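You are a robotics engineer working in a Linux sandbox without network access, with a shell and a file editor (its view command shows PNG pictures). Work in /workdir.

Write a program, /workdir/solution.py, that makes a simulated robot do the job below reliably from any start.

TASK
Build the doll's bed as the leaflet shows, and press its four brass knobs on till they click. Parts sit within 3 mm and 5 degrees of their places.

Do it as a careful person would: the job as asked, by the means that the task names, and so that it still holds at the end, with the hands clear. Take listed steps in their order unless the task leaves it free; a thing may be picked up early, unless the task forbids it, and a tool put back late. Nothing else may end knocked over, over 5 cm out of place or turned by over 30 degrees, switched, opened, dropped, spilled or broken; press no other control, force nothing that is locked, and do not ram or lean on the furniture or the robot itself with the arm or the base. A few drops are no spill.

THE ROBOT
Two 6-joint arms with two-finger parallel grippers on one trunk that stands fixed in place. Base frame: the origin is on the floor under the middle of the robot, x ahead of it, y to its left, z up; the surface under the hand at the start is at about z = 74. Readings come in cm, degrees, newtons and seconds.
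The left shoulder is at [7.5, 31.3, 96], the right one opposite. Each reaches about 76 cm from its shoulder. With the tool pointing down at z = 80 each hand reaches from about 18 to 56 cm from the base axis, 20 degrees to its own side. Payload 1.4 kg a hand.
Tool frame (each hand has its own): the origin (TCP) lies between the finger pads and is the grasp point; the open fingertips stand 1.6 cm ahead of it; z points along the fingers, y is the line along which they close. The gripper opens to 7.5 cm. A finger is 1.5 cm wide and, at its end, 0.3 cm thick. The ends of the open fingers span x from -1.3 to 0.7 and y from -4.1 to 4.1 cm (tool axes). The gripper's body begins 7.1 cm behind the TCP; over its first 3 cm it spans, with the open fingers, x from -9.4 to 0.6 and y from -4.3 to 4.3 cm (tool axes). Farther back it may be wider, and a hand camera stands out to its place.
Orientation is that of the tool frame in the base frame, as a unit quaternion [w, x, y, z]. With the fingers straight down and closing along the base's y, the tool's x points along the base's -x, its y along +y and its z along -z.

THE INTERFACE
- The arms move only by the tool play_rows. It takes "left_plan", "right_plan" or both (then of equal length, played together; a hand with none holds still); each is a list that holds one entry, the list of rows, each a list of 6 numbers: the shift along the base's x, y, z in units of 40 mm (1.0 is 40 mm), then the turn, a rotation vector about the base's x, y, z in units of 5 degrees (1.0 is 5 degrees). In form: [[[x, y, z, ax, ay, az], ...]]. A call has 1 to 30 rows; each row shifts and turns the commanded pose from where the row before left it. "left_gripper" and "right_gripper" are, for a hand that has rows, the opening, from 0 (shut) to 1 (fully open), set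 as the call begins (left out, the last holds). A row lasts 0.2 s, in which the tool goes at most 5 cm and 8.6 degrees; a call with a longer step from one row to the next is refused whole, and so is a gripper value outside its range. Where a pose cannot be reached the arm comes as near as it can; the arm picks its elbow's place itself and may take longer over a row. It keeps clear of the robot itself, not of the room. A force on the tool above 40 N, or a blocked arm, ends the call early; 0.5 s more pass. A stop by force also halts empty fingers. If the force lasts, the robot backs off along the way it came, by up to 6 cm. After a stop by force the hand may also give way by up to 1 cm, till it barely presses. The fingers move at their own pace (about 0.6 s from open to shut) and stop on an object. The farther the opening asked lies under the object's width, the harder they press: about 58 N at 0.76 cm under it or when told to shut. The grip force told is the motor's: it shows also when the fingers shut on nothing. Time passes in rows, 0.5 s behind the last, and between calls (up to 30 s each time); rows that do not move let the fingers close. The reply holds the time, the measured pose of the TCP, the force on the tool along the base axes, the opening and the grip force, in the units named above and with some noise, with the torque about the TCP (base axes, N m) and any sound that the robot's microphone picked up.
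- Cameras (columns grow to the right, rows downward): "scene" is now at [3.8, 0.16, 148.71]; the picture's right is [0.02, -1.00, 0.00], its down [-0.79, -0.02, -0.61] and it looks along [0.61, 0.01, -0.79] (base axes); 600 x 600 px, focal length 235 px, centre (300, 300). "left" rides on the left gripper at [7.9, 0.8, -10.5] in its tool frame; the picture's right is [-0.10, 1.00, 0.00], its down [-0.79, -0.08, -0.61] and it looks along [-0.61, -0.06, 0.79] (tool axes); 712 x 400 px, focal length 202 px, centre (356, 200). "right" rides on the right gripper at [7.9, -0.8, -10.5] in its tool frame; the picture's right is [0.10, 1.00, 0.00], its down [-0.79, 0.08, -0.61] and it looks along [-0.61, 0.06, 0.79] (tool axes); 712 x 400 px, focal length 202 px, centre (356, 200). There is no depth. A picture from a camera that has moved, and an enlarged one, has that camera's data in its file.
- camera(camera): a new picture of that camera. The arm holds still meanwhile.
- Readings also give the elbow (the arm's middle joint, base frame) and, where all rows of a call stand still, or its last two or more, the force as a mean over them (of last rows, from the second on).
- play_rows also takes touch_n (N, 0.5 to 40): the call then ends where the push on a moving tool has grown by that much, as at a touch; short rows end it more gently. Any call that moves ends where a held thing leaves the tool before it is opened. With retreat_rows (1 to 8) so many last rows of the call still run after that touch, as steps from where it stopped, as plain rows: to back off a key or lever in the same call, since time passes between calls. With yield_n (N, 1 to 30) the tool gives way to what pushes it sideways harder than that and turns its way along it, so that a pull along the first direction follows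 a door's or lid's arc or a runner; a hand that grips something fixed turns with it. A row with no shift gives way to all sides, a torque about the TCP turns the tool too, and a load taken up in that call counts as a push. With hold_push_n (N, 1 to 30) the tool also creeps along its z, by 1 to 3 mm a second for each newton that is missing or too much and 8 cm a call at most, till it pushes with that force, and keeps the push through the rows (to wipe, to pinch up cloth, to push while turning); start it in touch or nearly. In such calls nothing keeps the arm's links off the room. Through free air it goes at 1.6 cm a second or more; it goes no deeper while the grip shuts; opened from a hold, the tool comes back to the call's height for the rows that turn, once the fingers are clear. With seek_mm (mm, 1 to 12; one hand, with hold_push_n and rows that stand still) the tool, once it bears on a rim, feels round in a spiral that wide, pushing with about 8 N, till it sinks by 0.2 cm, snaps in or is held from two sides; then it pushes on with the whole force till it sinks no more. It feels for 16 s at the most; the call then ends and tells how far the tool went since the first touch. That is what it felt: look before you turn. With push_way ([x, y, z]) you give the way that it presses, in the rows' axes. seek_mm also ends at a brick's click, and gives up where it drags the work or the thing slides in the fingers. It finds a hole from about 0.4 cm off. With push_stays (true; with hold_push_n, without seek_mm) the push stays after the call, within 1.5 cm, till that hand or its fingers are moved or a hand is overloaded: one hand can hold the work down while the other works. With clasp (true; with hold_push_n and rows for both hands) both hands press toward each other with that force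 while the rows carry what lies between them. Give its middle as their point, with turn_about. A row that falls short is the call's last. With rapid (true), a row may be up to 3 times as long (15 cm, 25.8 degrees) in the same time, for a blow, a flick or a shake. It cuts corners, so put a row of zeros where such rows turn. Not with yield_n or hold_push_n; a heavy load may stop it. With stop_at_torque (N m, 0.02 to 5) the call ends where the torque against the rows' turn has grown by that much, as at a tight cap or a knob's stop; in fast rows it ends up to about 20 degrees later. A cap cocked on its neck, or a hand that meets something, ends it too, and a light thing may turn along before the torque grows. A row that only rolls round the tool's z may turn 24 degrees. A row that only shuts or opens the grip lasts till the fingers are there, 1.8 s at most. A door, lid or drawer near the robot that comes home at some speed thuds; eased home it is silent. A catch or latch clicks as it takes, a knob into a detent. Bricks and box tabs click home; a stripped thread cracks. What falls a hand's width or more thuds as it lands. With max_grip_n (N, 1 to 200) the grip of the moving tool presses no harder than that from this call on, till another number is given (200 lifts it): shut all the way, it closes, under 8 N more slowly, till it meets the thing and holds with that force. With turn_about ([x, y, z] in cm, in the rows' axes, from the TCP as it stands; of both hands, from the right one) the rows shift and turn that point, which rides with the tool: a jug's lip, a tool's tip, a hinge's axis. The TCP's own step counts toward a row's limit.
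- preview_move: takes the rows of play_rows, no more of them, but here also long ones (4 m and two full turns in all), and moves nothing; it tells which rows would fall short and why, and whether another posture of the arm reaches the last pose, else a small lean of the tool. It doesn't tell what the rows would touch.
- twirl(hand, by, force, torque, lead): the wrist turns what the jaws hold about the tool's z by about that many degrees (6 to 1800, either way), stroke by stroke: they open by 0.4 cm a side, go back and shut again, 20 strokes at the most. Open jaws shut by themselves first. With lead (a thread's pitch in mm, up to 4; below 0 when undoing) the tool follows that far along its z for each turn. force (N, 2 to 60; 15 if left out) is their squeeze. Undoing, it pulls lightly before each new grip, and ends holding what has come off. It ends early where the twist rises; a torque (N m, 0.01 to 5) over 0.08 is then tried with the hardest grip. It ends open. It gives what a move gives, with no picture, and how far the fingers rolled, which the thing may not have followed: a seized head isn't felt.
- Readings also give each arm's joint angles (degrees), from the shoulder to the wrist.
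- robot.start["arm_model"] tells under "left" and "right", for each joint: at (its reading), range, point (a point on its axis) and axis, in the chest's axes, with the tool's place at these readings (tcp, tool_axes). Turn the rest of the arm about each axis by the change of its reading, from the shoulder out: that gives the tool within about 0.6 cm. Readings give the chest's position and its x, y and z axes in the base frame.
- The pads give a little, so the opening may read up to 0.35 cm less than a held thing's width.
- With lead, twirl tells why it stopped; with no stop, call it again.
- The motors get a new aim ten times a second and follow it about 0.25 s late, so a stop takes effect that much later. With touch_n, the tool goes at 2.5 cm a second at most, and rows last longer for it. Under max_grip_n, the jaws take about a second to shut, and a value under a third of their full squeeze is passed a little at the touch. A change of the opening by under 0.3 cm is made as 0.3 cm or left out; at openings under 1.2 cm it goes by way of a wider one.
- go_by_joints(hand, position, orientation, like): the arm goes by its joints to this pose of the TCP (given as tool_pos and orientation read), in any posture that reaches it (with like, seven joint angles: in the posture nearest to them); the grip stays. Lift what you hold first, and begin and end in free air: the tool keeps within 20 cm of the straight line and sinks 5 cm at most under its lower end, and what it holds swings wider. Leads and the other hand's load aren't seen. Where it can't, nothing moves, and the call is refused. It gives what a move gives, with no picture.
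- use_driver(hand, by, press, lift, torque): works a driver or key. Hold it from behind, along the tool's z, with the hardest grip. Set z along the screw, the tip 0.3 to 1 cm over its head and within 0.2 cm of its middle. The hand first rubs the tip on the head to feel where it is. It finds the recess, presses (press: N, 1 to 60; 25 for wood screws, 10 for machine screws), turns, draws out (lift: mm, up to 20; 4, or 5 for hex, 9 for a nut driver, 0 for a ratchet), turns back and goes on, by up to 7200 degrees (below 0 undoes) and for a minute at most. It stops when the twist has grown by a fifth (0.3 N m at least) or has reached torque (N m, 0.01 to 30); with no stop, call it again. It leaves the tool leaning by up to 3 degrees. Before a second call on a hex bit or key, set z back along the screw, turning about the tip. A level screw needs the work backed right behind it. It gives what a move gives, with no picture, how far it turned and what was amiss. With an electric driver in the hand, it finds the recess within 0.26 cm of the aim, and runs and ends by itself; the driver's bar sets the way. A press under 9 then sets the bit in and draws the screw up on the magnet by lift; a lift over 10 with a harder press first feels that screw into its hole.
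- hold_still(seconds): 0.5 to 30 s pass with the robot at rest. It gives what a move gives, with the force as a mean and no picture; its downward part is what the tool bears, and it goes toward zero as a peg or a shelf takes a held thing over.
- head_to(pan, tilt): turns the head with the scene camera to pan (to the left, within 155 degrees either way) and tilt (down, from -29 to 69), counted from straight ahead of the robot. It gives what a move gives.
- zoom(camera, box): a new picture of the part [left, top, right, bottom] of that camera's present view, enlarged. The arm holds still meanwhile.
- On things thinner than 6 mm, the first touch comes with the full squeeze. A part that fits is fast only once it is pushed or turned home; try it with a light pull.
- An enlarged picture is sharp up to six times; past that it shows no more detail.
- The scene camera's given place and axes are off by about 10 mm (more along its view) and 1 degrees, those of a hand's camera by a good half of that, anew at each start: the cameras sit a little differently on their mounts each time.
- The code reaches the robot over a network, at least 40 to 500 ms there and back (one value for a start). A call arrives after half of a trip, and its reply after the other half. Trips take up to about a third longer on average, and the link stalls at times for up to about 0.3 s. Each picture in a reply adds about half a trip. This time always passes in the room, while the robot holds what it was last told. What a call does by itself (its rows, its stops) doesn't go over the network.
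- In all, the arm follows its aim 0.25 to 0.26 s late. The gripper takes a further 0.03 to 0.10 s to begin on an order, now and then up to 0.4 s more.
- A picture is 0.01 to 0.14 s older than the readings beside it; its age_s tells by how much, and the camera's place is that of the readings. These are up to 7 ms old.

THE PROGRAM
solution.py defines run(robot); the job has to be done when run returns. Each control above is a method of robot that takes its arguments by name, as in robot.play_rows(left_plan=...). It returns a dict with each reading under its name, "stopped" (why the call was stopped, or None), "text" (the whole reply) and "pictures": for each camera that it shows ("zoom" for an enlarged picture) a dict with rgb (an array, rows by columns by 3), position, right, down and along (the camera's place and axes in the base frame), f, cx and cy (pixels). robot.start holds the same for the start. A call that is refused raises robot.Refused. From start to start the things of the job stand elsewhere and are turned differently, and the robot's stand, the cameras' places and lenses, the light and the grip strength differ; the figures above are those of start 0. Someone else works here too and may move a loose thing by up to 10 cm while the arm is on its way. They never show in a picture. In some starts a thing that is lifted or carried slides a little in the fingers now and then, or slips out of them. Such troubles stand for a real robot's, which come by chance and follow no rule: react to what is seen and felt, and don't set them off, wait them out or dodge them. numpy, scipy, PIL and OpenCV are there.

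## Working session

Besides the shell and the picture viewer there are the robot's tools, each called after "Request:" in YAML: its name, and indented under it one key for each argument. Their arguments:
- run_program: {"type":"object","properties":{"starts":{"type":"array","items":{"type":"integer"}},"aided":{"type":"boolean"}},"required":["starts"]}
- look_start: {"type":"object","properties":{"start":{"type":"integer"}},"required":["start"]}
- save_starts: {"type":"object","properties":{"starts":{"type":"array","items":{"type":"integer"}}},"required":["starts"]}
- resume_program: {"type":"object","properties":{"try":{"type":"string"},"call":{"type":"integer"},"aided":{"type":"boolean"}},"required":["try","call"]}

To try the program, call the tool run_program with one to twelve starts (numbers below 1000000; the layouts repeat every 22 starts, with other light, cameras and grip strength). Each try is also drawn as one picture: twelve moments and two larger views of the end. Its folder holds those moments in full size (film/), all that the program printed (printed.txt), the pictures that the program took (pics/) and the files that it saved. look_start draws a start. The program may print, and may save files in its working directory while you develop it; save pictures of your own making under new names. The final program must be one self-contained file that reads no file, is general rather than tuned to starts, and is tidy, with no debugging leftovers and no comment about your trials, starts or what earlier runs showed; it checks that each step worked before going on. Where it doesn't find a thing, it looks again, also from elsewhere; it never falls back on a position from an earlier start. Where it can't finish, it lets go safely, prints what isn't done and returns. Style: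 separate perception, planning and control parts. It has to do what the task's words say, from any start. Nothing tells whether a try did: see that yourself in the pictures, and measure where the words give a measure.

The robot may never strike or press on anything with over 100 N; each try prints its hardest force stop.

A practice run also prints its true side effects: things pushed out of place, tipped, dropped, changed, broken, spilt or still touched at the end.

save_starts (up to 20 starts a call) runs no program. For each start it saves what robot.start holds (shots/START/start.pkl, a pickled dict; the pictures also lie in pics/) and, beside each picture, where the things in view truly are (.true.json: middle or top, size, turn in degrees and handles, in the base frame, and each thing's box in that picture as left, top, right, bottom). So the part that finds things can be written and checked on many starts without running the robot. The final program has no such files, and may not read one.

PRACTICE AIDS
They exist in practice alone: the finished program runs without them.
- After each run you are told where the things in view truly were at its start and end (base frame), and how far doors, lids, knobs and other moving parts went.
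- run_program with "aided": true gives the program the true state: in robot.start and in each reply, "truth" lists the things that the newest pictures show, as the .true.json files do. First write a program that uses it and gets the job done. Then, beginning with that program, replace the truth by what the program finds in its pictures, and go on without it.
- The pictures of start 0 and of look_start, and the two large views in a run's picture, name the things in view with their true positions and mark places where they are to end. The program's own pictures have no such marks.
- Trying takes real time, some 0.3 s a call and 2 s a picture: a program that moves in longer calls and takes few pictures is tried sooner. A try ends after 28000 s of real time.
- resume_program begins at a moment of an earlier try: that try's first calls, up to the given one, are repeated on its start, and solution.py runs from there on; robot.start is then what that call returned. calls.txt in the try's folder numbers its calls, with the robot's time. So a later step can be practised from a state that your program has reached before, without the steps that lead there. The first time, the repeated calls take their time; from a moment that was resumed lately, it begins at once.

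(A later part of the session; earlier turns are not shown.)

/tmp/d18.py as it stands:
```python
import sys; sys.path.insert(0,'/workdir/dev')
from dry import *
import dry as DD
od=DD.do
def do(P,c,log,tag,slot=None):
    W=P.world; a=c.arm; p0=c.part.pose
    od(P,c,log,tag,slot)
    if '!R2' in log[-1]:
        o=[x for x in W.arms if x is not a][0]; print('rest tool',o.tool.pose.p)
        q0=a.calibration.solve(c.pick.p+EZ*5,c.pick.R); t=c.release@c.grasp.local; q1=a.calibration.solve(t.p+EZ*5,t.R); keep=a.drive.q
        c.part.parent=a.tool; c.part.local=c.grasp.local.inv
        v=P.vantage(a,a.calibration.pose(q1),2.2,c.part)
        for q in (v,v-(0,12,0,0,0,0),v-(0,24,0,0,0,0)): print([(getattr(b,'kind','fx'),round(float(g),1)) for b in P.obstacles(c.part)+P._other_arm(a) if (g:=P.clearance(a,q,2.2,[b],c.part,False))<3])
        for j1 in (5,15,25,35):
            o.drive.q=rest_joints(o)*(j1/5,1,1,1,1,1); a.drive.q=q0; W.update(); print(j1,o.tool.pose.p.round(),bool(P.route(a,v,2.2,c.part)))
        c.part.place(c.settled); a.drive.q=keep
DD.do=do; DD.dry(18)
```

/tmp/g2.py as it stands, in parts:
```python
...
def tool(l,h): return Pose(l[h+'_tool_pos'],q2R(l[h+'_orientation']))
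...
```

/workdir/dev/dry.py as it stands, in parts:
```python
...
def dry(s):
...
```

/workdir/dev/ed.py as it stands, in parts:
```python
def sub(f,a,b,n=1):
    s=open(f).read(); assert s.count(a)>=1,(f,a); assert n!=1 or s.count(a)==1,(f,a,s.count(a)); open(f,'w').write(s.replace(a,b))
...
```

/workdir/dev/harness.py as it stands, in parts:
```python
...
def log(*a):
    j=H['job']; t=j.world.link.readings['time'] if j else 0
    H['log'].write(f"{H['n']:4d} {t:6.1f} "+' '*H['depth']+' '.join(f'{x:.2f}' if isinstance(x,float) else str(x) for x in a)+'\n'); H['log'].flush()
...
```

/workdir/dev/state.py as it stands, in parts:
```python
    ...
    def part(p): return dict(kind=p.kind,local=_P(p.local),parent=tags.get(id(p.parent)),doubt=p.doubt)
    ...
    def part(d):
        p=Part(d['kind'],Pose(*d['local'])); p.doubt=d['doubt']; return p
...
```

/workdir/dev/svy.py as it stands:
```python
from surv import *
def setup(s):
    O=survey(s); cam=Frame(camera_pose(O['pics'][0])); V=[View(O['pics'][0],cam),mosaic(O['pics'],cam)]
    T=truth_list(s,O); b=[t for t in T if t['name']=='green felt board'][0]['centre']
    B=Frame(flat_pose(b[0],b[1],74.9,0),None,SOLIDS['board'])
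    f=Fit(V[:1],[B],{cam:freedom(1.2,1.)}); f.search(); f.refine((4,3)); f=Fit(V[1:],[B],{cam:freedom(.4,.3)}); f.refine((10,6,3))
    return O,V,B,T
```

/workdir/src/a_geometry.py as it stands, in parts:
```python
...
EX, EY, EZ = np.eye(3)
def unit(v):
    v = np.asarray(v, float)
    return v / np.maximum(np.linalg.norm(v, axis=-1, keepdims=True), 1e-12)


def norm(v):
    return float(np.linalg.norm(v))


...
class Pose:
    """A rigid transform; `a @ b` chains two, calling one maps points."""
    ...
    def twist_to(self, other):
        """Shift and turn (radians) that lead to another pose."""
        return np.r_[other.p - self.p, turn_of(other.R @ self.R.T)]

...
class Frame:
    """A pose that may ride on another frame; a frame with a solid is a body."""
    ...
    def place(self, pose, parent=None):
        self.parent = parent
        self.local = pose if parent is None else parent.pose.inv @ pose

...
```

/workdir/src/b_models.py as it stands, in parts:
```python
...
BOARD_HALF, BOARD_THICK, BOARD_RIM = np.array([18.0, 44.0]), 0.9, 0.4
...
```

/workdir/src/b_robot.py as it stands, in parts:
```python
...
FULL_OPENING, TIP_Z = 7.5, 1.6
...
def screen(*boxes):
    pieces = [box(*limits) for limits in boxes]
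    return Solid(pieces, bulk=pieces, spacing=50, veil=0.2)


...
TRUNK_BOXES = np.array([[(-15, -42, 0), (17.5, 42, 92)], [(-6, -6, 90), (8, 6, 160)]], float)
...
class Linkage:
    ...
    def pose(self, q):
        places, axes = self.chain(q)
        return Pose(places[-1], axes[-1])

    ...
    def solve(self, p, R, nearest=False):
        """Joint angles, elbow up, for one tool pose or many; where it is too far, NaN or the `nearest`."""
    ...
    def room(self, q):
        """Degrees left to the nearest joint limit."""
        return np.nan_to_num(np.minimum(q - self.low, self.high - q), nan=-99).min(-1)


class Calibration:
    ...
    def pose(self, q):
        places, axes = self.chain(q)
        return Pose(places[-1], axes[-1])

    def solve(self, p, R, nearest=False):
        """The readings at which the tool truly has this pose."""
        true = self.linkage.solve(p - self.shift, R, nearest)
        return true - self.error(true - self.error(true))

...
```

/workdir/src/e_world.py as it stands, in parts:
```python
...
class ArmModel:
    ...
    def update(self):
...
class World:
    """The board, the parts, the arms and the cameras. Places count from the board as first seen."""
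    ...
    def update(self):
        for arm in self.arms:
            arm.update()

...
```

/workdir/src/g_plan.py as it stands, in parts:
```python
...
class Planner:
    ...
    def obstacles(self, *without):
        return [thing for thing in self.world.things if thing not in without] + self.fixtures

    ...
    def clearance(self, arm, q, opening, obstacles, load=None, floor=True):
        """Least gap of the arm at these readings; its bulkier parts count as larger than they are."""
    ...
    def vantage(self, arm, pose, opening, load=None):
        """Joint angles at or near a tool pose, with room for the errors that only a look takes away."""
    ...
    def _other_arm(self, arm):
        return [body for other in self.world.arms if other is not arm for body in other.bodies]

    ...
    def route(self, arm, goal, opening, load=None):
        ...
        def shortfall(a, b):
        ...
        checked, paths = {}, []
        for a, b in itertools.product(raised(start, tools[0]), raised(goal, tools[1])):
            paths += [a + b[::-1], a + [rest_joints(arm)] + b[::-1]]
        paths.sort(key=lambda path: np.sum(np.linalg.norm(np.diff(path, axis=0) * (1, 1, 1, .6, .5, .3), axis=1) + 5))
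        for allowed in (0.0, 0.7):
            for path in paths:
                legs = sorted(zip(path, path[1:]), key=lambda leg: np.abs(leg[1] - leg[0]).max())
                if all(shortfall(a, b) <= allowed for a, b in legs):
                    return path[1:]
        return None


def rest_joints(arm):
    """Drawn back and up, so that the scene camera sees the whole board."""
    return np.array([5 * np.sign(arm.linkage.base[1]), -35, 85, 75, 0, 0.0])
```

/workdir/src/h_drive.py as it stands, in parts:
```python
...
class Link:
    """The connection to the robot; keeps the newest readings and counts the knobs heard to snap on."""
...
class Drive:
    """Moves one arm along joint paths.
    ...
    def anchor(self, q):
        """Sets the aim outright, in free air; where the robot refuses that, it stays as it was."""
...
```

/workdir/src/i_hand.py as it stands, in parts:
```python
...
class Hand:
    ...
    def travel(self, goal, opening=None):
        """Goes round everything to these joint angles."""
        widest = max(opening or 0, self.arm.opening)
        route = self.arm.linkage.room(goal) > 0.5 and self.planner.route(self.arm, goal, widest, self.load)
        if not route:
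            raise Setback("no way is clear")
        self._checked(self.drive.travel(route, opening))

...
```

```bash
cd /workdir; cp -r src bak/src_2300; cat src/j_job.py; cat src/i_hand.py
```

```text
# ======================================================================================
# The job
# ======================================================================================

class Job:
    SETBACKS, TRIES, PRESSES = 7, 24, 3
    SKEW = 0.22
    CLOSER_SKEW = {"short panel": 0.1, None: 0.15}  # while the short end can still be lifted, and at the end

    def __init__(self, robot):
        link = Link(robot)
        self.world = World(link, [Drive(link, side) for side in ("left", "right")])
        self.planner = Planner(self.world)
        self.hands = {arm: Hand(self.world, self.planner, arm) for arm in self.world.arms}
        self.clearings, self.presses, self.squarings = (collections.Counter() for _ in range(3))
        self.clicked = set()

    @property
    def stage(self):
        return sum(slot.part is not None for slot in self.planner.slots)

    def rest(self, but=None):
        for arm, hand in self.hands.items():
            if arm is not but:
                hand.rest()

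    def hand(self, arm):
        """One arm's hand, with the other arm out of its way."""
        self.rest(but=arm)
        return self.hands[arm]

    def prepare(self):
        """Finds the board and the parts, and how the arms and their cameras truly stand."""
        world = self.world
        for arm in world.arms:
            arm.drive.anchor(arm.q - (0, 8, 0, 0, 0, 0))
            arm.drive.travel([rest_joints(arm)], FULL_OPENING)
        if not world.first_survey():
            raise Setback("the board isn't in sight")
        for arm in world.arms:
            side = np.sign(arm.linkage.base[1])
            for k, (x, y, z, yaw) in enumerate(((40, side * 10, 102, -side * 30),
                                                (42, np.clip(world.board.pose.p[1], -8, 8) + side * 28, 97, 0))):
                self.hand(arm).travel(arm.calibration.solve(np.array([x, y, z]), leaning(10, yaw)))
                picture = world.link.picture(arm.side)
                if k == 0:
                    arm.fit_camera([world.start_pictures[arm.side], picture])
                view = View(picture, arm.camera)
                world.fit([view])
                world.find_missing(view)
        self.planner.choose_site()
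        world.bed.local = self.planner.slots[0].pose.toward(self.planner.slots[1].pose, 0.5)

    def search(self, kind):
        """Looks for a missing part with each hand from above."""
        world = self.world
        for arm, y, x in itertools.product(world.arms, (30, 8, 52), (40, 28)):
            q = arm.calibration.solve(np.array([x, y * np.sign(arm.linkage.base[1]), 103]), leaning(5))
            if world.missing(kind) and arm.linkage.room(q) > 3 and self.planner.route(arm, q, arm.opening):
                self.hand(arm).travel(q)
                world.find_missing(world.look(arm), every_way=True)

    def put_away(self, hand):
        """Puts what a hand holds on the felt, or a panel back in its holder."""
        part = hand.load
        if part is not None and part.family == "panel":
            slot = holder_slot(part.kind, hand.origin)
            hand.bring(slot.pose, slot.hover)
            if not hand.seat(slot):
                raise Setback(f"the {part.kind} doesn't go back in its holder")
        elif part is not None:
            hand.set_down(self.planner.put_aside(part, hand.arm, hand.origin, hand.taken_at))

    def take_stock(self):
        """After a setback: empties the hands, draws them back and checks where everything is."""
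        for arm, hand in self.hands.items():
            if hand.load is not None:
                self.put_away(self.hand(arm))
        self.rest()
        self.world.survey()

    def check(self, part, slot, arm):
        """Looks whether a part that was let go sits in its slot; if it seems not to, again from the side."""
        expected = part.pose
        if not (self.world.confirm(part, slot, arm) or slot.guides(part.pose)):
            seen = part.pose
            self.hands[arm].face(slot)
            part.place(expected)
            if not (self.world.confirm(part, slot, arm) or slot.guides(part.pose)):
                part.place(seen)
                raise Setback(f"the {slot.name} isn't in its place")

    def move(self, carry, slot):
        """Takes a part to a free place, or to its slot while the other hand's camera watches.

        Returns False if the move has to be planned anew.
        """
        hand = self.hand(carry.arm)
        if not hand.take(carry):
            return False
        if carry.settled is not None:
            hand.set_down(carry)
            return True
        hand.bring(carry.release, slot.hover)
        for arm, other in self.hands.items():
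            if other is not hand and slot.kind != "tall end" and other.face(slot):
                self.world.look(arm)
        if not any(hand.seat(slot) for _ in range(3)):
            raise Setback(f"the {slot.name} doesn't go in")
        self.check(carry.part, slot, carry.arm)
        return True

    def make_room(self, parts):
        """Moves one of these parts out of the bed's way; returns whether it tried to."""
        for part in parts:
            slot = self.planner.last_slot(part.kind)
            carry = self.clearings[part] < 6 and self.planner.next_carry([part], slot, for_long=True)
            if carry:
                self.clearings[part] += 1
                self.clearings[part] += 2 * self.move(carry, slot)
                return True
        return False

    def fill(self, slot):
        """Makes one move toward filling a slot; until the frame stands, parts in its way go first."""
        planner, loose = self.planner, self.world.loose
        blocking = list(filter(planner.in_the_way, loose())) if slot in planner.slots[:4] else []
        urgent = [part for part in blocking if part.kind == slot.kind]
        carry = planner.next_carry(urgent, slot) or planner.next_carry(loose(slot.kind), slot)
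        if self.make_room([part for part in blocking if not (carry and part is carry.part)]):
            return
        if carry is None:
            for part in loose(slot.kind):
                if part.corners()[:, 2].min() < self.world.BOARD_LEVEL + 1:
                    self.world.forget(part)
            self.search(slot.kind)
            raise Setback(f"no {slot.kind} was within reach")
        self.move(carry, slot)

    def riders(self, slot):
        return [part for part in self.world.loose(slot.kind) if slot.guides(part.pose)]

    def shunt(self, slot):
        """Works the rail that lies in the ends' notches toward its seat."""
        carry = self.planner.handle(self.riders(slot)[0])
        if carry is None:
            raise Setback(f"the {slot.name} can't be reached")
        self.hand(carry.arm).shunt(carry, slot)
        self.check(carry.part, slot, carry.arm)

    def square(self, slot):
        """Brings the short end back in line with the tall one."""
        panel = [other for other in self.planner.slots if other.kind == "short panel" and other.part]
        held = (panel + [slot])[0]
        carry = self.planner.handle(held.part)
        self.squarings[self.stage] += 1
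        if carry is None:
            raise Setback(f"the {held.name} can't be reached")
        try:
            self.hand(carry.arm).square(carry, slot)
        finally:
            if held.part is not None and held.part.parent is None:
                self.check(carry.part, held, carry.arm)

    def press(self, slot):
        carry, clicks = self.planner.handle(slot.part), self.world.link.clicks
        if carry is None:
            raise Setback(f"the {slot.name} can't be reached from above")
        try:
            self.hand(carry.arm).press(carry)
        finally:
            if self.world.link.clicks > clicks:
                self.clicked.add(slot)
        self.presses[slot] += 1
        self.world.study(carry.arm, slot.part.corners())

    def next_step(self):
        """The first thing that the bed still needs, as a method and a slot; or None."""
        slots = self.planner.slots
        empty = [slot for slot in slots if slot.part is None]
        for slot in slots:
            if slot.kind == "knob" and slot.part and slot not in self.clicked and self.presses[slot] < self.PRESSES:
                return self.press, slot
        if empty and self.riders(empty[0]):
            return self.shunt, empty[0]
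        closer = self.CLOSER_SKEW.get(empty[0].kind if empty else None, self.SKEW)
        if slots[0].part and slots[1].part and abs(skew(slots[1])) > (
                closer if self.squarings[self.stage] < 2 else self.SKEW):
            return self.square, slots[1]
        return (self.fill, empty[0]) if empty else None

    def build(self):
        """Builds the bed in the leaflet's order, till it is done or a step has failed too often."""
        self.prepare()
        setbacks, tries, unsure = collections.Counter(), collections.Counter(), False
        while unsure or self.next_step():
            stage = self.stage
            tries[stage] += 1
            if setbacks[stage] > self.SETBACKS or tries[stage] > self.TRIES:
                return
            try:
                if unsure:
                    self.take_stock()
                else:
                    step, slot = self.next_step()
                    step(slot)
                unsure = False
            except Setback as setback:
                print(f"Setback: {setback}.")
                setbacks[stage] += 1
                unsure = True

    def undone(self):
        """What the bed still lacks, in words."""
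        slots = self.planner.slots
        if not slots:
            return ["nothing is built"]
        lacks = [f"the {slot.name} isn't in" for slot in slots if slot.part is None]
        lacks += [f"the {slot.name} hasn't clicked" for slot in slots
                  if slot.kind == "knob" and slot.part and slot not in self.clicked]
        askew = slots[0].part and slots[1].part and abs(skew(slots[1])) > 0.3
        return lacks + ["the bed is askew"] * bool(askew)

    def withdraw(self):
        """Leaves the hands empty and clear of the bed, as far as that can be done."""
        for hand in self.hands.values():
            try:
                self.put_away(hand)
                hand.rest()
            except Setback as setback:
                print(f"Setback: {setback}.")


def run(robot):
    job = Job(robot)
    try:
        job.build()
    except Setback as setback:
        print(f"Setback: {setback}.")
    job.withdraw()
    lacks = job.undone()
    print("Not done: " + "; ".join(lacks) + "." if lacks else "The bed is built and all four knobs have clicked.")


# ======================================================================================
# Control: what a hand does with a part
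# ======================================================================================

JOINT_SETS = np.array(list(itertools.product((False, True), repeat=6))[1:])


def best_nudge(rows, miss):
    """The step of the fewest and steadiest joints that takes away a miss (in tolerances)."""
    def trial(used):
        own, step = rows[:, used], np.zeros(6)
        step[used] = np.linalg.solve(own.T @ own + 0.15 * np.eye(used.sum()), own.T @ miss)
        left = miss - rows @ step
        scatter = np.sum((own * Drive.SCATTER[used]) ** 2)
        return left @ left + scatter + 0.15 * step @ step + 100 * max(0, np.abs(left).max() - 0.7), step

    return min(map(trial, JOINT_SETS), key=first)[1]


class Hand:
    GATE, BITES, DROP = 0.4, (0.45, 0.62), 0.3
    IN_GRIP = freedom((0.35, 0.06, 0.35), (0.8, 4, 0.8))
    BALL_IN_GRIP = freedom((0.25, 0.06, 0.25), 6)
    PRESS_STEPS = (12, 18, 24, 30, 35, 40, 46, 52)

    def __init__(self, world, planner, arm):
        self.world, self.planner, self.arm, self.drive = world, planner, arm, arm.drive
        self.load, self.grasp, self.origin, self.taken_at = None, None, None, None

    # ---- moving -----------------------------------------------------------------------

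    def _checked(self, stopped):
        """Takes in what a move did, and notices a lost part or a stop."""
        self.world.update()
        if self.load is not None and self.arm.opening < self.grasp.width - 0.45:
            part, self.load = self.load, None
            if part.slot is None:
                self.world.forget(part)
            else:
                part.set_loose(level_with_slot(part))
            raise Setback(f"the {part.kind} left the fingers")
        if stopped:
            raise Setback(f"the arm stopped: {stopped}")

    def _joints_for(self, pose):
        """The joint angles for a tool pose, or for one close by if the arm can't quite reach it."""
        calibration, linkage = self.arm.calibration, self.arm.linkage
        q = np.clip(calibration.solve(pose.p, pose.R, nearest=True), linkage.low + 0.5, linkage.high - 0.5)
        if calibration.pose(q).gap_to(pose)[0] > 0.8:
            raise Setback("a pose is out of reach")
        return q

    def _reaches(self, pose):
        return self.arm.linkage.room(self.arm.calibration.solve(pose.p, pose.R)) > 0.5

    def travel(self, goal, opening=None):
        """Goes round everything to these joint angles."""
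        widest = max(opening or 0, self.arm.opening)
        route = self.arm.linkage.room(goal) > 0.5 and self.planner.route(self.arm, goal, widest, self.load)
        if not route:
            raise Setback("no way is clear")
        self._checked(self.drive.travel(route, opening))

    def go_near(self, pose, opening=None):
        self.travel(self.planner.vantage(self.arm, pose, opening or self.arm.opening, self.load), opening)

    def glide(self, *poses, speed=1.1, opening=None):
        """Takes the tool along straight lines through these poses, by `speed` cm a row."""
        path = []
        for a, b in zip((self.arm.tool.pose, *poses), poses):
            shift, turn = a.gap_to(b)
            path += [self._joints_for(a.toward(b, share)) for share in eased(max(shift, turn / 4) / speed)]
        self._checked(self.drive.follow(path, opening))

    def rise(self, height):
        """Goes straight up, as far as the arm reaches."""
        tool = self.arm.tool.pose
        within = list(filter(self._reaches, (tool.shifted(EZ * height * share) for share in (1, 0.8, 0.6, 0.4))))
        if within:
            self.glide(within[0])

    def rest(self):
        if np.abs(self.arm.q - rest_joints(self.arm)).max() > 5:
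            self.travel(rest_joints(self.arm))

    def face(self, slot):
        """Turns the hand's camera on a joint from the side; returns whether it could."""
        q = self.planner.lookout(self.arm, slot)
        route = q is not None and self.planner.route(self.arm, q, FULL_OPENING)
        if route:
            self._checked(self.drive.travel(route, FULL_OPENING))
        return bool(route)

    def _motion(self, points):
        """How points that ride on the tool move for a degree of each joint."""
< truncated lines 342-366 >
...bove)
            errors.append(np.abs(miss).max() / slack)
            caught = count > 2 and min(errors[-3:]) > max(2.5, 0.8 * errors[-4])
            if caught or errors[-1] <= 1 + 0.04 * count:
                return count
            self._checked(self.drive.follow([self.arm.q + best_nudge(rows / slack, miss / slack)]))
        return tries

    def _drag(self, shift):
        """Shifts the tool against friction: its aim runs on till it has followed."""
        q, start, way, lead = self.arm.q, self.arm.tool.pose, unit(shift), 0.0
        step = self._joints_for(start.shifted(way)) - q
        ready = np.select([step > 0.4, step < -0.4], list(q + self.drive.leads(q)), self.drive.idle(q))
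        for _ in range(14):
            left = (start.p + shift - self.arm.tool.pose.p) @ way
            if left < 0.05:
                break
            lead += min(left, 0.2)
            self._checked(self.drive.play([ready + lead * step] * 2))
        self._checked(self.drive.play([self.drive.idle(self.arm.q)]))

    def _dip(self, body, level):
        """Takes a body's origin to a level by the shoulder alone, the steadiest way up or down."""
        sign = np.sign(level - body.pose.p[2])
        for count in range(4):
            way = level - body.pose.p[2]
            if way * sign < 0.12:
                break
            step = (way + sign * 0.2 * count) / self._motion(body.pose.p[None])[0, 1, 2]
            path = [self.arm.q + (0, step * share, 0, 0, 0, 0) for share in (0.5, 1)]
            self._checked(self.drive.follow(path, adapt=False))

    def _roomiest(self, poses, width, obstacles):
        """The opening that leaves the fingers most room about a part of this width, and that room."""
        q = np.array([self.arm.calibration.solve(pose.p, pose.R) for pose in poses])
        openings = width + np.array([0.9, 1.2, 1.6, 2.1, 2.8])
        heights = np.array([self.planner.clearance(self.arm, q[0], opening, []) for opening in openings])
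        openings = openings[~(heights < min(0.4, heights[0] - 0.03))]
        gaps = [min(np.nan_to_num(self.planner.clearance(self.arm, q, opening, obstacles, floor=False)).min(),
                    (opening - width) / 2) for opening in openings]
        return openings[np.argmax(gaps)], max(gaps)

    # ---- taking -----------------------------------------------------------------------

    def _approach(self, part, pick, span, lift):
        """Comes down till the open fingers stand about a part; returns False if they have no room or reach."""
        poses = [pick.shifted(EZ * lift * share) for share in (0, 0.3, 0.6)]
        if not all(map(self._reaches, poses)):
            return False
        board = [self.world.board] * bool(part.corners()[:, 2].min() < self.world.BOARD_LEVEL - 0.5)
        opening, room = self._roomiest(poses, span, self.planner.obstacles(part) + board)
        if room < 0.05:
            return False
        stages = [min(lift, 3.2), 1.4] if room < 0.7 else []
        self.glide(pick.shifted(EZ * (lift - 0.6)), pick.shifted(EZ * (stages + [0])[0]), opening=opening)
        for height, below in zip(stages, stages[1:] + [0]):
            self.steer(self.arm.tool, pick.shifted(EZ * height), FINGER_KEYS, slack=1.2, tries=3)
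            self.glide(pick.shifted(EZ * below), speed=0.6)
        self.steer(self.arm.tool, pick, FINGER_KEYS, tries=6)
        if self.error(self.arm.tool, pick, FINGER_KEYS) > 2.5:
            self.rise(lift)
            raise Setback(f"something keeps the fingers from the {part.kind}")
        if board and self.arm.tool.pose.p[2] > pick.p[2] + 0.15:
            self._dip(self.arm.tool, self.arm.tool.pose.p[2] + 0.2)
        return True

    def _close_on(self, part, grasp, pick):
        self._checked(self.drive.grip(0))
        if not (1 if grasp.rough else grasp.width - 0.4) < self.arm.opening < grasp.width + 0.35:
            self._checked(self.drive.grip(grasp.span + 1.2))
            self.rise(self.planner.LIFT)
            raise Setback(f"the fingers didn't get the {part.kind}")
        off = self.arm.tool.pose.twist_to(pick).reshape(2, 3) @ self.arm.tool.pose.R
        part.parent, part.local = self.arm.tool, Pose(off[0] * (1, 0, 1), rot_vec(off[1] * EY)) @ grasp.local.inv
        part.doubt = self.BALL_IN_GRIP if part.kind == "knob" else self.IN_GRIP
        self.load, self.origin = part, part.pose if grasp.rough else pick @ grasp.local.inv
        self.grasp, self.taken_at = Grasp(grasp.local, min(grasp.width, self.arm.opening + 0.05), 0), self.arm.tool.pose

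    def take(self, carry):
        """Picks a part up; returns False if a close look finds it lying otherwise than planned for."""
        part, grasp, lift = carry.part, carry.grasp, self.planner.LIFT
        expected = part.pose
        self.go_near(carry.pick.shifted(EZ * lift), grasp.span + 2)
        if not self.world.inspect(part, self.arm):
            raise Setback(f"the {part.kind} isn't where it was")
        found = nearest_twin(part.kind, part.pose, expected)
        shift, turn = expected.gap_to(found)
        pick = found @ expected.inv @ carry.pick
        if shift > 2 or turn > 15 or not self._approach(part, pick, grasp.span, lift):
            return False
        self._close_on(part, grasp, pick)
        self.rise(lift)
        if part.kind in ("slat", "rail") and self.world.check_grip(part, self.arm) > 1.8:
            raise Setback(f"the {part.kind} is held too far from where it should be")
        return True

    def _stand_over(self, carry, opening):
        """Looks at a part of the bed from just above; returns the tool's pose for working on it."""
        part, expected = carry.part, carry.part.pose
        self.go_near(carry.pick.shifted(EZ * self.planner.LOW_LIFT), opening)
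        if self.world.study(self.arm, part.corners()).quality(part) < self.world.POOR:
            if part.kind == "knob":
                self.world.forget(part)
            raise Setback(f"the {part.kind} isn't where it was put")
        if part.kind == "knob":
            return carry.pick.shifted(part.pose.p - expected.p)
        return nearest_twin(part.kind, part.pose, expected) @ expected.inv @ carry.pick

    def _reach_for(self, carry):
        """Brings the open fingers about a part of the bed; returns the tool's pose for it."""
        pick = self._stand_over(carry, carry.grasp.width + 2.4)
        if not self._approach(carry.part, pick, carry.grasp.width, self.planner.LOW_LIFT):
            raise Setback(f"the fingers can't get about the {carry.part.kind}")
        self.steer(self.arm.tool, pick, FINGER_KEYS, slack=0.6, tries=4)
        return pick

    # ---- putting ----------------------------------------------------------------------

    def _tool_for(self, pose, height=0.0):
        return nearest_twin(self.load.kind, pose, self.load.pose).shifted(EZ * height) @ self.load.local.inv

    def bring(self, pose, height):
        """Carries the held part to some height over a pose."""
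        tool = pose.shifted(EZ * height) @ self.load.local.inv
        shift, turn = self.arm.tool.pose.gap_to(tool)
        if norm((tool.p - self.arm.tool.pose.p)[:2]) < 1.5 and turn < 10:
            self.glide(tool)
        else:
            self.go_near(tool)

    def let_go(self, settled, height):
        """Opens the fingers and draws them up; the part is expected to come to rest at a pose."""
        part, tool = self.load, self.arm.tool.pose
        poses = [tool.shifted(EZ * height * share) for share in (0, 0.3, 0.6)]
        opening, _ = self._roomiest(poses, self.grasp.width, self.planner.obstacles(part))
        self.load = None
        part.set_loose(settled, 2.5)
        self._checked(self.drive.grip(opening))
        if abs(tool.R[2, 1]) > 0.4:  # the lower finger would take the part up again
            self.glide(tool.shifted(-1.6 * tool.R[:, 2]))
        self.rise(height)

    def set_down(self, carry):
        part, lift = self.load, self.planner.LIFT
        self.bring(carry.release, lift)
        self.world.look(self.arm, {part: part.doubt})
        goal = self._tool_for(carry.release)
        self.glide(goal.shifted(EZ * (lift - 1)), goal)
        self.steer(self.arm.tool, goal, FINGER_KEYS * (1, 1, 1, 2, 3, 1), tries=3)
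        self.let_go(carry.settled, lift)

    def _study(self, slot):
        """Looks closely at the held part and its joint."""
        part = self.load
        focus = np.vstack([joint_points(part.kind, pose) for pose in (slot.gate, part.pose)])
        for leeway in (1, 3):
            fit = self.world.study(self.arm, focus, {part: part.doubt * leeway})
            if min(fit.quality(body) for body in [part] + [s.part for s in slot.supports]) > self.world.POOR:
                return
        raise Setback(f"the {part.kind} or its joint isn't where it should show")

    def _gate(self, slot):
        return nearest_twin(slot.kind, slot.gate, self.load.pose)

    def _line_up(self, slot):
        """Brings the held part to wait just over its gate; returns whether a look finds it about there."""
        part, keys, errors = self.load, JOINT_KEYS[slot.kind], [np.inf]
        lift, above = (EZ * self.DROP, 0) if part.family == "end" else (0, self.GATE)
        for _ in range(4):
            if self.steer(part, self._gate(slot).shifted(lift), keys, above):
                self._study(slot)
            errors.append(self.error(part, self._gate(slot).shifted(lift), keys, above))
            if errors[-1] < 1.4 or min(errors[-2:]) > 3.5:
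                break
        return errors[-1] < 3.5

    def _enter(self, slot):
        """Lowers the held part a little way through its gate; returns whether it went in."""
        part = self.load
        for bite in self.BITES:
            self._dip(part, slot.gate.p[2] - bite)
            self._study(slot)
            gate = self._gate(slot)
            off = (joint_points(part.kind, part.pose) - joint_points(part.kind, gate)) @ gate.R
            if off[:, 2].max() < -0.22 and np.abs(off[:, :2]).max() < 0.45:
                return True
            if off[:, 2].max() > -0.08:
                break
        self._dip(part, gate.p[2] + self.GATE)
        self._study(slot)
        return False

    def _insert(self, slot):
        """Takes the held part from over its slot into its joint; returns whether it went."""
        part, clear = self.load, slot.top - slot.entry + 0.9
        self.drive.refresh()
        self._study(slot)
        self.glide(self._tool_for(slot.gate, clear + 1.0), self._tool_for(slot.gate, clear + 0.1))
        self._study(slot)
        self.steer(part, self._gate(slot), JOINT_KEYS[slot.kind], clear, slack=2.2, tries=4)
        for _ in range(4):
            if not self._line_up(slot):
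                return False
            if part.family == "end" or self._enter(slot):
                return True
        return False

    def _back_out(self, slot):
        """Lifts the held part clear of its joint; if the bed comes along, puts both back."""
        part, low = self.load, self.arm.tool.pose
        self.rise(max(slot.pose.p[2] + slot.hover - part.pose.p[2], 0.5))
        fit = self.world.study(self.arm, joint_points(part.kind, slot.gate), {part: part.doubt * 2})
        if any(fit.quality(support.part) < self.world.POOR for support in slot.supports):
            self.glide(low)
            self.let_go(part.pose, self.planner.LIFT)
            raise Setback(f"the {part.kind} stuck in its joint")

    def seat(self, slot):
        """Puts the held part in its slot and lets go, or else lifts it clear; returns which."""
        part, inside = self.load, False
        try:
            inside = self._insert(slot)
        finally:
            if self.load is not None and not inside:
                self._back_out(slot)
        if inside:
            height = part.pose.p[2] - slot.pose.p[2]
            if part.family == "panel":
                for level in np.linspace(height, 0.6, int(height / 3) + 2)[1:]:
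                    self.glide(self._tool_for(slot.pose, level), speed=0.6)
            self.let_go(nearest_twin(part.kind, slot.pose, part.pose), self.planner.LIFT - 1.5 * (part.kind == "knob"))
        return inside

    # ---- working on the bed -----------------------------------------------------------

    def shunt(self, carry, slot):
        """Slides a rail along the ends' notches till it drops, or presses it down if it rides on nothing.

        The fingers stand off-centre about a tooth and close by steps; the rail falls away from under them.
        """
        rail, tool, opening = carry.part, self.arm.tool, carry.grasp.width + 1.8
        pick = self._stand_over(carry, opening)
        slide = slot.slide(rail.pose)
        pick = pick if slide is None else pick.shifted(slide)
        self.glide(pick.shifted(EZ * 2.2), pick.shifted(EZ * 1.1))
        self.steer(tool, pick, FINGER_KEYS, above=0.9, slack=0.7, tries=5)
        if slide is None:
            self._dip(tool, pick.p[2] - 0.3 - (rail.pose.p - slot.pose.p)[2])
        else:
            self._dip(tool, pick.p[2])
            for room in (1.4, 1.0, 0.6, 0.2, 0.7):
                self._checked(self.drive.grip(carry.grasp.width + room))
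        self.rise(self.planner.LIFT)

    def square(self, carry, slot):
        """Shifts the end in a slot sideways into line: lifts it there, or drags it by its panel."""
        part, end, before = carry.part, slot.part, carry.part.pose
        self._close_on(part, carry.grasp, self._reach_for(carry))
        part.place(nearest_twin(part.kind, part.pose, before), self.arm.tool)
        try:
            for _ in range(5):
                self._study(part.slot)
                if abs(skew(slot)) < 0.06:
                    break
                if part is end:
                    self.steer(end, slot.pose.shifted(EZ * self.DROP), JOINT_KEYS[end.kind], tries=4)
                else:
                    play = end.pose.inv(part.pose.p)[0]
                    self._drag(-skew(slot) * slot.pose.R[:, 0])
                    end.local = end.local @ Pose(EX * (end.pose.inv(part.pose.p)[0] - play))
        finally:
            if self.load is not None:
                self.let_go(level_with_slot(part), self.planner.LIFT)

    def press(self, carry):
        """Takes a knob that stands on its peg from above and bears down on it till it clicks."""
        self._reach_for(carry)
        self._checked(self.drive.grip(0))
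        if abs(self.arm.opening - carry.grasp.width) < 0.4:
            q, clicks = self.arm.q, self.world.link.clicks
            for newtons in self.PRESS_STEPS:
                stopped = self.drive.play([self.drive.idle(q) + self.drive.bearing_down(q, newtons)] * 2)
                if stopped or self.world.link.clicks > clicks:
                    break
            self.drive.play(np.linspace(self.drive.aim, self.drive.idle(self.drive.q), 4)[1:])
        self._checked(self.drive.grip(carry.grasp.width + 2))
        self.rise(self.planner.LOW_LIFT + 1)
```

```bash
cd /workdir; cat dev/dry.py; cat dev/dryall.sh; cat dev/b.sh; cat dev/build.sh; python /tmp/d18.py 2>&1 | tail -20
```

```text
import sys; sys.path.insert(0,'/workdir/dev')
from svy import *
class FD:
    def __init__(s,side,st): s.side=side; s.linkage=Linkage(st['arm_model'][side],st['chest position']); s.q=s.linkage.from_reading(st[side+'_joint angles'])
    def reading(s,n): return 7.5
class FL:
    def __init__(s,st): s.readings=dict(st)
def true_world(s):
    st=pickle.load(open(f'/workdir/shots/{s}/start.pkl','rb')); W=World(FL(st),[FD(h,st) for h in('left','right')])
    for a in W.arms: a.drive.q=rest_joints(a)
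    W.update()
    T=truth_list(s,survey(s)) if s in SURV else truth_all(s); rng=np.random.default_rng(s)
    for t in T:
        k=KIND.get(t['name']); c=t['centre']
        if k is None: continue
        if k=='board': W.board.local=flat_pose(c[0],c[1],74.9,0); continue
        yaw=t['yaw']+(0 if k in('rail','slat') else 90)
        if k=='knob': R=rot(EZ,t['yaw'])@rot(EX,162 if t['tilt']>120 else 90)
        else: R=rot(EZ,yaw)@rot(EX,90 if t['tilt']>60 else 0)
        p=Part(k,resting(k,R,c[0],c[1],t['foot_top_z'][0] if k!='knob' else c[2]-(1.1 if t['tilt']<120 else 1.4)))
        if k=='tall end': p.local=flat_pose(*p.pose.p,0)
        if k=='holder': W.holder=p
        else: W.parts.append(p)
    return W
def do(P,c,log,tag,slot=None):
    W=P.world; a=c.arm
    for o in W.arms:
        if o is not a: o.drive.q=rest_joints(o)
    W.update()
    q=a.calibration.solve(c.pick.p+EZ*P.LIFT,c.pick.R); r1=P.route(a,P.vantage(a,c.pick.shifted(EZ*P.LIFT),c.grasp.span+2),c.grasp.span+2); a.drive.q=q; W.update()
    c.part.place(Pose(c.part.pose.p+EZ*P.LIFT,c.part.pose.R)); c.part.parent=a.tool; c.part.local=c.grasp.local.inv
    t=c.release@c.grasp.local; q=a.calibration.solve(t.p+EZ*(HOVER[c.part.kind] if c.settled is None else P.LIFT),t.R); r2=P.route(a,P.vantage(a,a.calibration.pose(q),c.grasp.width,c.part),c.grasp.width,c.part); a.drive.q=a.calibration.solve(t.p+EZ*P.LIFT,t.R); W.update()
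    lo=''
    if slot is not None and c.settled is None and slot.kind!='tall end':
        qa=a.drive.q; a.drive.q=q; W.update(); o=[x for x in W.arms if x is not a][0]; ql=P.lookout(o,slot); lo='!L' if ql is None else '' if P.route(o,ql,7.5) else '!LR'; a.drive.q=qa; W.update()
    c.part.place(c.settled or c.release)
    ln=np.degrees(np.arccos(-t.R[2,2])); lp=np.degrees(np.arccos(-c.pick.R[2,2]))
    log.append(f"{tag}{a.side[0].upper()}{c.cost:.0f}"+'~'*c.grasp.rough+(f'<{lp:.0f}/{ln:.0f}>' if VERB else '')+('' if r1 else '!R1')+('' if r2 else '!R2')+lo)
def desc(L): return str([(p.middle[:2].round().astype(int).tolist(),round(p.pose.yaw),round(p.pose.tilt)) for p in L])
def dry(s):
    W=true_world(s); P=Planner(W); t0=time.time(); P.choose_site(); log=[f'{s} n{len(W.parts)} y{P.slots[0].pose.p[1]-13.5:.0f} {time.time()-t0:.0f}s']; n=[0]
    J=Job.__new__(Job); J.world,J.planner,J.clearings=W,P,collections.Counter(); J.search=lambda k:None
    def move(c,sl):
        do(P,c,log,c.part.family[0] if c.settled is None else '_' if sl is cur else 'c'+c.part.family[0],sl); n[0]+=1
        if c.settled is None:
            c.part.local=sl.pose; c.part.slot=sl; sl.part=c.part
            if sl.kind=='knob': pr=P.handle(c.part); log[-1]+=f'/{pr.cost:.0f}' if pr else 'NOPRESS'
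            if sl in P.slots[3:4]+P.slots[8:9]+P.slots[10:11]+P.slots[14:]: h=P.handle(P.slots[10].part or P.slots[1].part); log[-1]+='' if h else '[NOSQ]'
            if sl.kind=='rail': h=P.handle(c.part); log[-1]+=f'/{h.cost:.0f}' if h else '[NOSHUNT]'
        return True
    J.move=move
    for cur in P.slots:
        for k in range(12):
            if cur.part or not W.loose(cur.kind): break
            try: J.fill(cur)
            except Setback: log.append('FAIL '+cur.name+desc(W.loose(cur.kind))); break
        else: log.append('LOOP '+cur.name)
    print(' '.join(log),f'= {n[0]} {time.time()-t0:.0f}s'); return W,P
VERB=0
if __name__=='__main__':
    for s in ([int(a) for a in sys.argv[1:]] or range(20)): dry(s)
cd /workdir; (python dev/dry.py 0 1 2 3 4 5 6 7 8 9 > /tmp/o1 2>&1 &  python dev/dry.py 10 11 12 13 14 15 16 17 18 19 > /tmp/o2 2>&1; wait); cat /tmp/o1 /tmp/o2
#!/bin/bash
cd /workdir; rm -f dev/STOP; dev/build.sh dev/state.py dev/harness.py "$@"
#!/bin/bash
# usage: build.sh [extra.py ...]  -> solution.py
cd /workdir; cat src/*.py "$@" > solution.py; python -c "import ast;ast.parse(open('solution.py').read())"; wc -l solution.py
rest tool [ 24.86  31.65 120.58]
[('tall panel', 2.4), ('tall end', 1.2), ('fx', 1.4)]
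[('fx', 0.6), ('fx', 2.6)]
[('fx', 0.7), ('fx', 1.8), ('fx', 2.6)]
5 [ 25.  32. 121.] False
15 [ 24.  35. 121.] False
25 [ 23.  38. 121.] False
35 [ 22.  41. 121.] False
18 n15 y2 4s csL6 ckR3 ckR5 eL2 eR2 _L5 rR2/1 rL2/0 sL1 sL1 sL1 sL1 sL6~ pR3 pR1 _R11!R2 kL2/2 kR1/2 kR3/0 kR1/0 = 20 15s
```

```bash
cd /workdir; cat src/h_drive.py; cat dev/ed.py; grep -n "TRUNK_BOXES" -A3 src/b_robot.py | head -20
```

```text
# ======================================================================================
# Control: driving the soft joints
# ======================================================================================

class Setback(Exception):
    """A step didn't work; the job goes on from what it then finds."""


class Link:
    """The connection to the robot; keeps the newest readings and counts the knobs heard to snap on."""

    def __init__(self, robot):
        self.robot, self.readings, self.clicks = robot, dict(robot.start), 0

    def call(self, name, **arguments):
        try:
            reply = getattr(self.robot, name)(**arguments)
        except self.robot.Refused as refusal:
            raise Setback(f"{name} was refused: {refusal}") from refusal
        self.readings = {**self.readings, **reply}
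        heard = " ".join(line for line in reply["text"].splitlines() if line.startswith("heard"))
        self.clicks += ("snap" in heard or "click" in heard) - ("pop" in heard)
        return reply

    def picture(self, camera, box=None):
        if box is None:
            return self.call("camera", camera=camera)["pictures"][camera]
        return self.call("zoom", camera=camera, box=[int(v) for v in box])["pictures"]["zoom"]


def eased(rows):
    """Shares of a way, one for each row, that begin and end slowly."""
    return (1 - np.cos(np.linspace(0, np.pi, max(1, int(np.ceil(rows))) + 1)[1:])) / 2


class Drive:
    """Moves one arm along joint paths.

    A joint moves only when its aim leads it by more than its friction, so the aim runs ahead by
    that much and is put back on the joint at the end, which keeps it from creeping on. Friction
    grows with the load and is uneven, so the leads are corrected by what each move falls short:
    a little for good, and more for as long as the joint stays near that angle.
    """

    FRICTION = np.array([0.6, 0.58, 0.7, 1.6, 1.26, 0.98])
    FRICTION_BY_LOAD = np.array([0, 0.96, 0.45, 0, 0, 0])
    DROOP = np.array([0, -0.35, -0.25, -0.1, 0, 0])
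    SCATTER = np.array([0.1, 0.16, 0.36, 0.24, 0.13, 0.11])
    STIFFNESS = np.array([80, 80, 80, 10, 10, 10])  # N m per radian
    ROW_SHIFT, ROW_TURN = 4.6, 8.0

    def __init__(self, link, side):
        self.link, self.side = link, side
        self.linkage = Linkage(link.readings["arm_model"][side], link.readings["chest position"])
        self.aim, self.adrift, self.plays = self.q, True, 0
        self.lasting, self.passing, self.learnt_at = np.zeros((2, 6)), np.zeros((2, 6)), self.q

    def reading(self, name):
        return self.link.readings[f"{self.side}_{name}"]

    def _kept(self, q):
        return np.exp(-np.abs(q - self.learnt_at) / 1.5)

    def leads(self, q):
        """By how much the aims have to lead at these angles: forward, and backward."""
        friction = self.FRICTION + self.FRICTION_BY_LOAD * np.abs(np.r_[0, self.linkage.levers(q), 0])
        return self.DROOP + [friction, -friction] + self.lasting + self._kept(q) * self.passing

    def idle(self, q):
        """The aims that leave the joints at rest at these angles."""
        return q + self.DROOP + self.lasting.mean(0)

    @property
    def q(self):
        """Joint angles, sharpened by the finer reading of the tool's pose."""
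        q = self.linkage.from_reading(self.reading("joint angles"))
        w, x, y, z = self.reading("orientation")
        read = Pose(self.reading("tool_pos"), Rotation.from_quat([x, y, z, w]).as_matrix())
        noise = np.r_[np.full(3, 0.012), np.full(3, 0.0009), np.full(6, 0.04)]
        rows = np.vstack([self.linkage.jacobian(q), np.eye(6)]) / noise[:, None]
        miss = np.r_[self.linkage.pose(q).twist_to(read), np.zeros(6)] / noise
        return q + np.linalg.lstsq(rows, miss, rcond=None)[0]

    def anchor(self, q):
        """Sets the aim outright, in free air; where the robot refuses that, it stays as it was."""
        pose = self.linkage.pose(q)
        x, y, z, w = Rotation.from_matrix(pose.R).as_quat().tolist()
        self.plays = 0
        with contextlib.suppress(Setback):
            self.link.call("go_by_joints", hand=self.side, position=pose.p.tolist(), orientation=[w, x, y, z],
                           like=[float(angle) for angle in self.reading("joint angles")])
            self.aim, self.adrift = np.array(q, float), False

    def refresh(self):
        """Rids the aim of the small errors that rows add up to."""
        if self.plays > 15:
            self.anchor(self.idle(self.q))

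    def _rows_needed(self, a, b):
        shift, turn = self.linkage.pose(a).gap_to(self.linkage.pose(b))
        return max(shift / self.ROW_SHIFT, turn / self.ROW_TURN, np.abs(b - a).max() / 12)

    def play(self, aims, opening=None):
        """Plays joint aims as rows; returns why the arm stopped short, or None."""
        chain, options = [self.aim], {}
        for aim in np.clip(aims, self.linkage.low + 0.3, self.linkage.high - 0.3):
            count = max(1, int(np.ceil(self._rows_needed(chain[-1], aim))))
            chain.extend(np.linspace(chain[-1], aim, count + 1)[1:])
        poses = [self.linkage.pose(aim) for aim in chain]
        twists = np.array([a.twist_to(b) for a, b in zip(poses, poses[1:])])
        rows = np.c_[twists[:, :3] / 4, np.degrees(twists[:, 3:]) / 5]
        if opening is not None:
            options[f"{self.side}_gripper"] = float(np.clip(opening / FULL_OPENING, 0, 1))
        for begin in range(0, len(rows), 30):
            part = rows[begin:begin + 30]
            reply = self.link.call("play_rows", **{f"{self.side}_plan": [part.tolist()]}, **options)
            self.aim, self.plays = chain[begin + len(part)], self.plays + 1
            if reply["stopped"] or "out of reach" in reply["text"]:
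                self.aim, self.adrift = self.q, True
                return reply["stopped"] or "a pose was out of reach"
        return None

    def grip(self, opening):
        return self.play([self.aim], opening)

    def follow(self, path, opening=None, adapt=True):
        """Goes through joint angles, one set for each row."""
        start = turning = self.q
        aims, ways = [], np.zeros(6)
        for q in path:
            moving = np.abs(q - turning) > 0.03
            ways, turning = np.where(moving, np.sign(q - turning), ways), np.where(moving, q, turning)
            aims.append(np.select([ways > 0, ways < 0], list(q + self.leads(q)), self.idle(q)))
        stopped = self.play(aims + aims[-1:] + [self.idle(path[-1])], opening)
        if adapt and not stopped:
            self._adapt(ways, path[-1], np.abs(self.q - start) < 0.08)
        return stopped

    def _adapt(self, ways, goal, stuck):
        short, used = np.clip(goal - self.q, -0.6, 0.6), np.array([ways > 0, ways < 0])
        gain = np.where(stuck, 0.95 * used, 0.6 * used + 0.2 * used[::-1])
        self.passing = np.clip(self._kept(goal) * self.passing + gain * short, -0.9, 0.9)
        self.lasting = np.clip(self.lasting + 0.06 * used * ~stuck * short, -0.5, 0.5)
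        self.learnt_at = goal

    def travel(self, waypoints, opening=None):
        """Goes straight, by the joints, from waypoint to waypoint."""
        if self.adrift:
            self.anchor(self.q - (0, 3, 0, 0, 0, 0))
        legs = zip([self.q] + waypoints, waypoints)
        path = [a + share * (b - a) for a, b in legs for share in eased(self._rows_needed(a, b) / 0.62)]
        stopped = self.follow(path, opening)
        if not stopped:
            self.refresh()
        return stopped

    def bearing_down(self, q, newtons):
        """How far the aims have to lead for the tool to push straight down with a force."""
        torque = np.degrees(self.linkage.jacobian(q)[2]) / 100 * -newtons
        return np.degrees(torque / self.STIFFNESS)
def sub(f,a,b,n=1):
    s=open(f).read(); assert s.count(a)>=1,(f,a); assert n!=1 or s.count(a)==1,(f,a,s.count(a)); open(f,'w').write(s.replace(a,b))
def between(f,a,b,new):
    s=open(f).read(); assert s.count(a)==1,(f,a,s.count(a)); i=s.index(a); j=s.index(b,i) if b else len(s); open(f,'w').write(s[:i]+new+s[j:])
A,M,B,F,D,W,G,P,R,H,J=[f'/workdir/src/{n}.py' for n in 'a_geometry b_models b_robot c_fit d_find e_world f_grasps g_plan h_drive i_hand j_job'.split()]
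58:TRUNK_BOXES = np.array([[(-15, -42, 0), (17.5, 42, 92)], [(-6, -6, 90), (8, 6, 160)]], float)
59-
60-
61-def gripper_balls(opening):
```

```bash
cd /workdir; cat > /tmp/e.py <<'EOF'
import sys; sys.path.insert(0,'/workdir/dev')
from ed import *
sub(P,'''                    return path[1:]
        return None


def rest_joints''','''                    return path[1:]
        return wander(start, goal, lambda a, b: arm.linkage.room(b) > 0.5 and shortfall(a, b) <= 0.3)


def wander(start, goal, passable):
    """Waypoints from a start to a goal, found by growing a tree of free legs from each; or None."""
    random, trees = np.random.default_rng(0), ([[start]], [[goal]])
    for count in range(500):
        own, other = trees[count % 2], trees[1 - count % 2]
        aim = random.normal(start + random.random() * (goal - start), 25)
        branch = min(own, key=lambda path: norm(path[-1] - aim))
        node = branch[-1] + unit(aim - branch[-1]) * random.uniform(5, 25)
        if passable(branch[-1], node):
            own.append(branch + [node])
            facing = min(other, key=lambda path: norm(path[-1] - node))
            if passable(node, facing[-1]):
                path, route = (own[-1] + facing[::-1])[::-1 if count % 2 else 1], []
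                while len(path) > 1:
                    path = path[max([1] + [k for k in range(2, len(path)) if passable(path[0], path[k])]):]
                    route.append(path[0])
                return route
    return None


def rest_joints''')
EOF
python /tmp/e.py; dev/b.sh; cat dev/svy.py | head -20; time python dev/dry.py 18
```

```text
3158 solution.py
from surv import *
def setup(s):
    O=survey(s); cam=Frame(camera_pose(O['pics'][0])); V=[View(O['pics'][0],cam),mosaic(O['pics'],cam)]
    T=truth_list(s,O); b=[t for t in T if t['name']=='green felt board'][0]['centre']
    B=Frame(flat_pose(b[0],b[1],74.9,0),None,SOLIDS['board'])
    f=Fit(V[:1],[B],{cam:freedom(1.2,1.)}); f.search(); f.refine((4,3)); f=Fit(V[1:],[B],{cam:freedom(.4,.3)}); f.refine((10,6,3))
    return O,V,B,T
18 n15 y2 3s csL6 ckR3 ckR5 eL2 eR2 _L5 rR2/1 rL2/0 sL1 sL1 sL1 sL1 sL6~ pR3 pR1 _R11!R2 kL2/2 kR1/2 kR3/0 kR1/0 = 20 13s
real	0m14.183s
user	0m14.063s
sys	0m0.112s
```

```bash
cd /workdir; cat > /tmp/d18.py <<'EOF'
import sys; sys.path.insert(0,'/workdir/dev')
from dry import *
import dry as DD
od=DD.do
def do(P,c,log,tag,slot=None):
    W=P.world; a=c.arm; p0=c.part.pose
    od(P,c,log,tag,slot)
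    if '!R2' in log[-1]:
        o=[x for x in W.arms if x is not a][0]; print('rest tool',o.tool.pose.p, 'board',W.board.pose.p,BOARD_HALF)
        q0=a.calibration.solve(c.pick.p+EZ*5,c.pick.R); t=c.release@c.grasp.local; q1=a.calibration.solve(t.p+EZ*5,t.R); keep=a.drive.q
        c.part.parent=a.tool; c.part.local=c.grasp.local.inv
        v=P.vantage(a,a.calibration.pose(q1),2.2,c.part)
        print('q0',q0.round(),a.calibration.pose(q0).p.round(),'v',v.round(),a.calibration.pose(v).p.round(),a.linkage.low,a.linkage.high)
        obs=P.obstacles(c.part)+P._other_arm(a); nf=len(P.obstacles(c.part))
        for q in (q0,v,v-(0,12,0,0,0,0),v-(0,24,0,0,0,0)): print([(getattr(b,'kind',i-nf),round(float(g),1)) for i,b in enumerate(obs) if (g:=P.clearance(a,q,2.2,[b],c.part,False))<3])
        a.drive.q=q0; W.update(); t0=time.time(); print(P.route(a,v,2.2,c.part),time.time()-t0)
        c.part.place(c.settled); a.drive.q=keep
DD.do=do; DD.dry(18)
EOF
python /tmp/d18.py; grep -n "LINK_BALLS" -B2 -A10 src/b_robot.py | head -50
```

```text
rest tool [ 24.86  31.65 120.58] board [54.   5.  74.9] [18. 44.]
q0 [-27.  20. 131.  -4. -33. -40.] [ 42. -41.  81.] v [65. 69. 44. 27. 25.  5.] [39. 24. 82.] [-148.  -88.   22.  -88.  -88. -118.] [173. 118. 175.  88.  88. 118.]
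[]
[('tall panel', 2.4), ('tall end', 1.2), (-1, 1.4)]
[(-1, 0.6), (1, 2.6)]
[(-1, 0.7), (1, 1.8), (6, 2.6)]
None 1.7198784351348877
18 n15 y2 3s csL6 ckR3 ckR5 eL2 eR2 _L5 rR2/1 rL2/0 sL1 sL1 sL1 sL1 sL6~ pR3 pR1 _R11!R2 kL2/2 kR1/2 kR3/0 kR1/0 = 20 14s
54-                          beads((0.5, 0, -11.8), (5.5, 0, -11.8), 1.6, 3),
55-                          beads((9.3, -0.8, -12.3), (9.3, 0.8, -12.3), 3.0, 2)])
56:LINK_BALLS = {1: beads((0, 0, 16), (0, 0, 26.4), 7.0, 2), 2: beads((-6, 0, 4), (-6, 0, 24.5), 5.5, 5),
57-              3: beads((-5, 0, 7.4), (-8.5, 0, 7.4), 4.3, 2)}
58-TRUNK_BOXES = np.array([[(-15, -42, 0), (17.5, 42, 92)], [(-6, -6, 90), (8, 6, 160)]], float)
59-
60-
61-def gripper_balls(opening):
62-    finger = FINGER_BALLS + (0, opening / 2, 0, 0)
63-    return np.vstack([finger, finger * (1, -1, 1, 1), PALM_BALLS])
64-
65-
66-def spin(axis, degrees):
```

```bash
cd /workdir; cat > /tmp/x_neck.py <<'EOF'

def run(robot):
    link=Link(robot); d=Drive(link,'right'); l=Drive(link,'left')
    W=World(link,[l,d]); arm=W.arms[1]
    for a in W.arms:
        a.drive.anchor(a.q-(0,8,0,0,0,0)); a.drive.travel([rest_joints(a)],FULL_OPENING)
    l.travel([rest_joints(W.arms[0])+(40,0,0,0,0,0)])
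    trunk=Frame(Pose(), None, screen(*(np.transpose(b).ravel() for b in TRUNK_BOXES)))
    P=Planner.__new__(Planner); P.world=W
    for j2 in (10,33,45,57,69):
        path=[d.aim]+list(np.linspace(d.aim,(55,j2,44,27,25,5),16)[1:])+[np.array((j1,j2,44,27,25,5.)) for j1 in range(58,97,3)]
        poses=[d.linkage.pose(q) for q in path]
        tw=np.array([a.twist_to(b) for a,b in zip(poses,poses[1:])])
        rows=np.c_[tw[:,:3]/4,np.degrees(tw[:,3:])/5]
        r=robot.preview_move(right_plan=[rows.tolist()])
        print(j2,[(k+16,int(q[0]),round(float(P.clearance(arm,q,2.2,[trunk],None,False)),1)) for k,q in enumerate(path[16:])][::2]); print(r['text'][:700])
EOF
dev/build.sh /tmp/x_neck.py
```

```text
3011 solution.py
```

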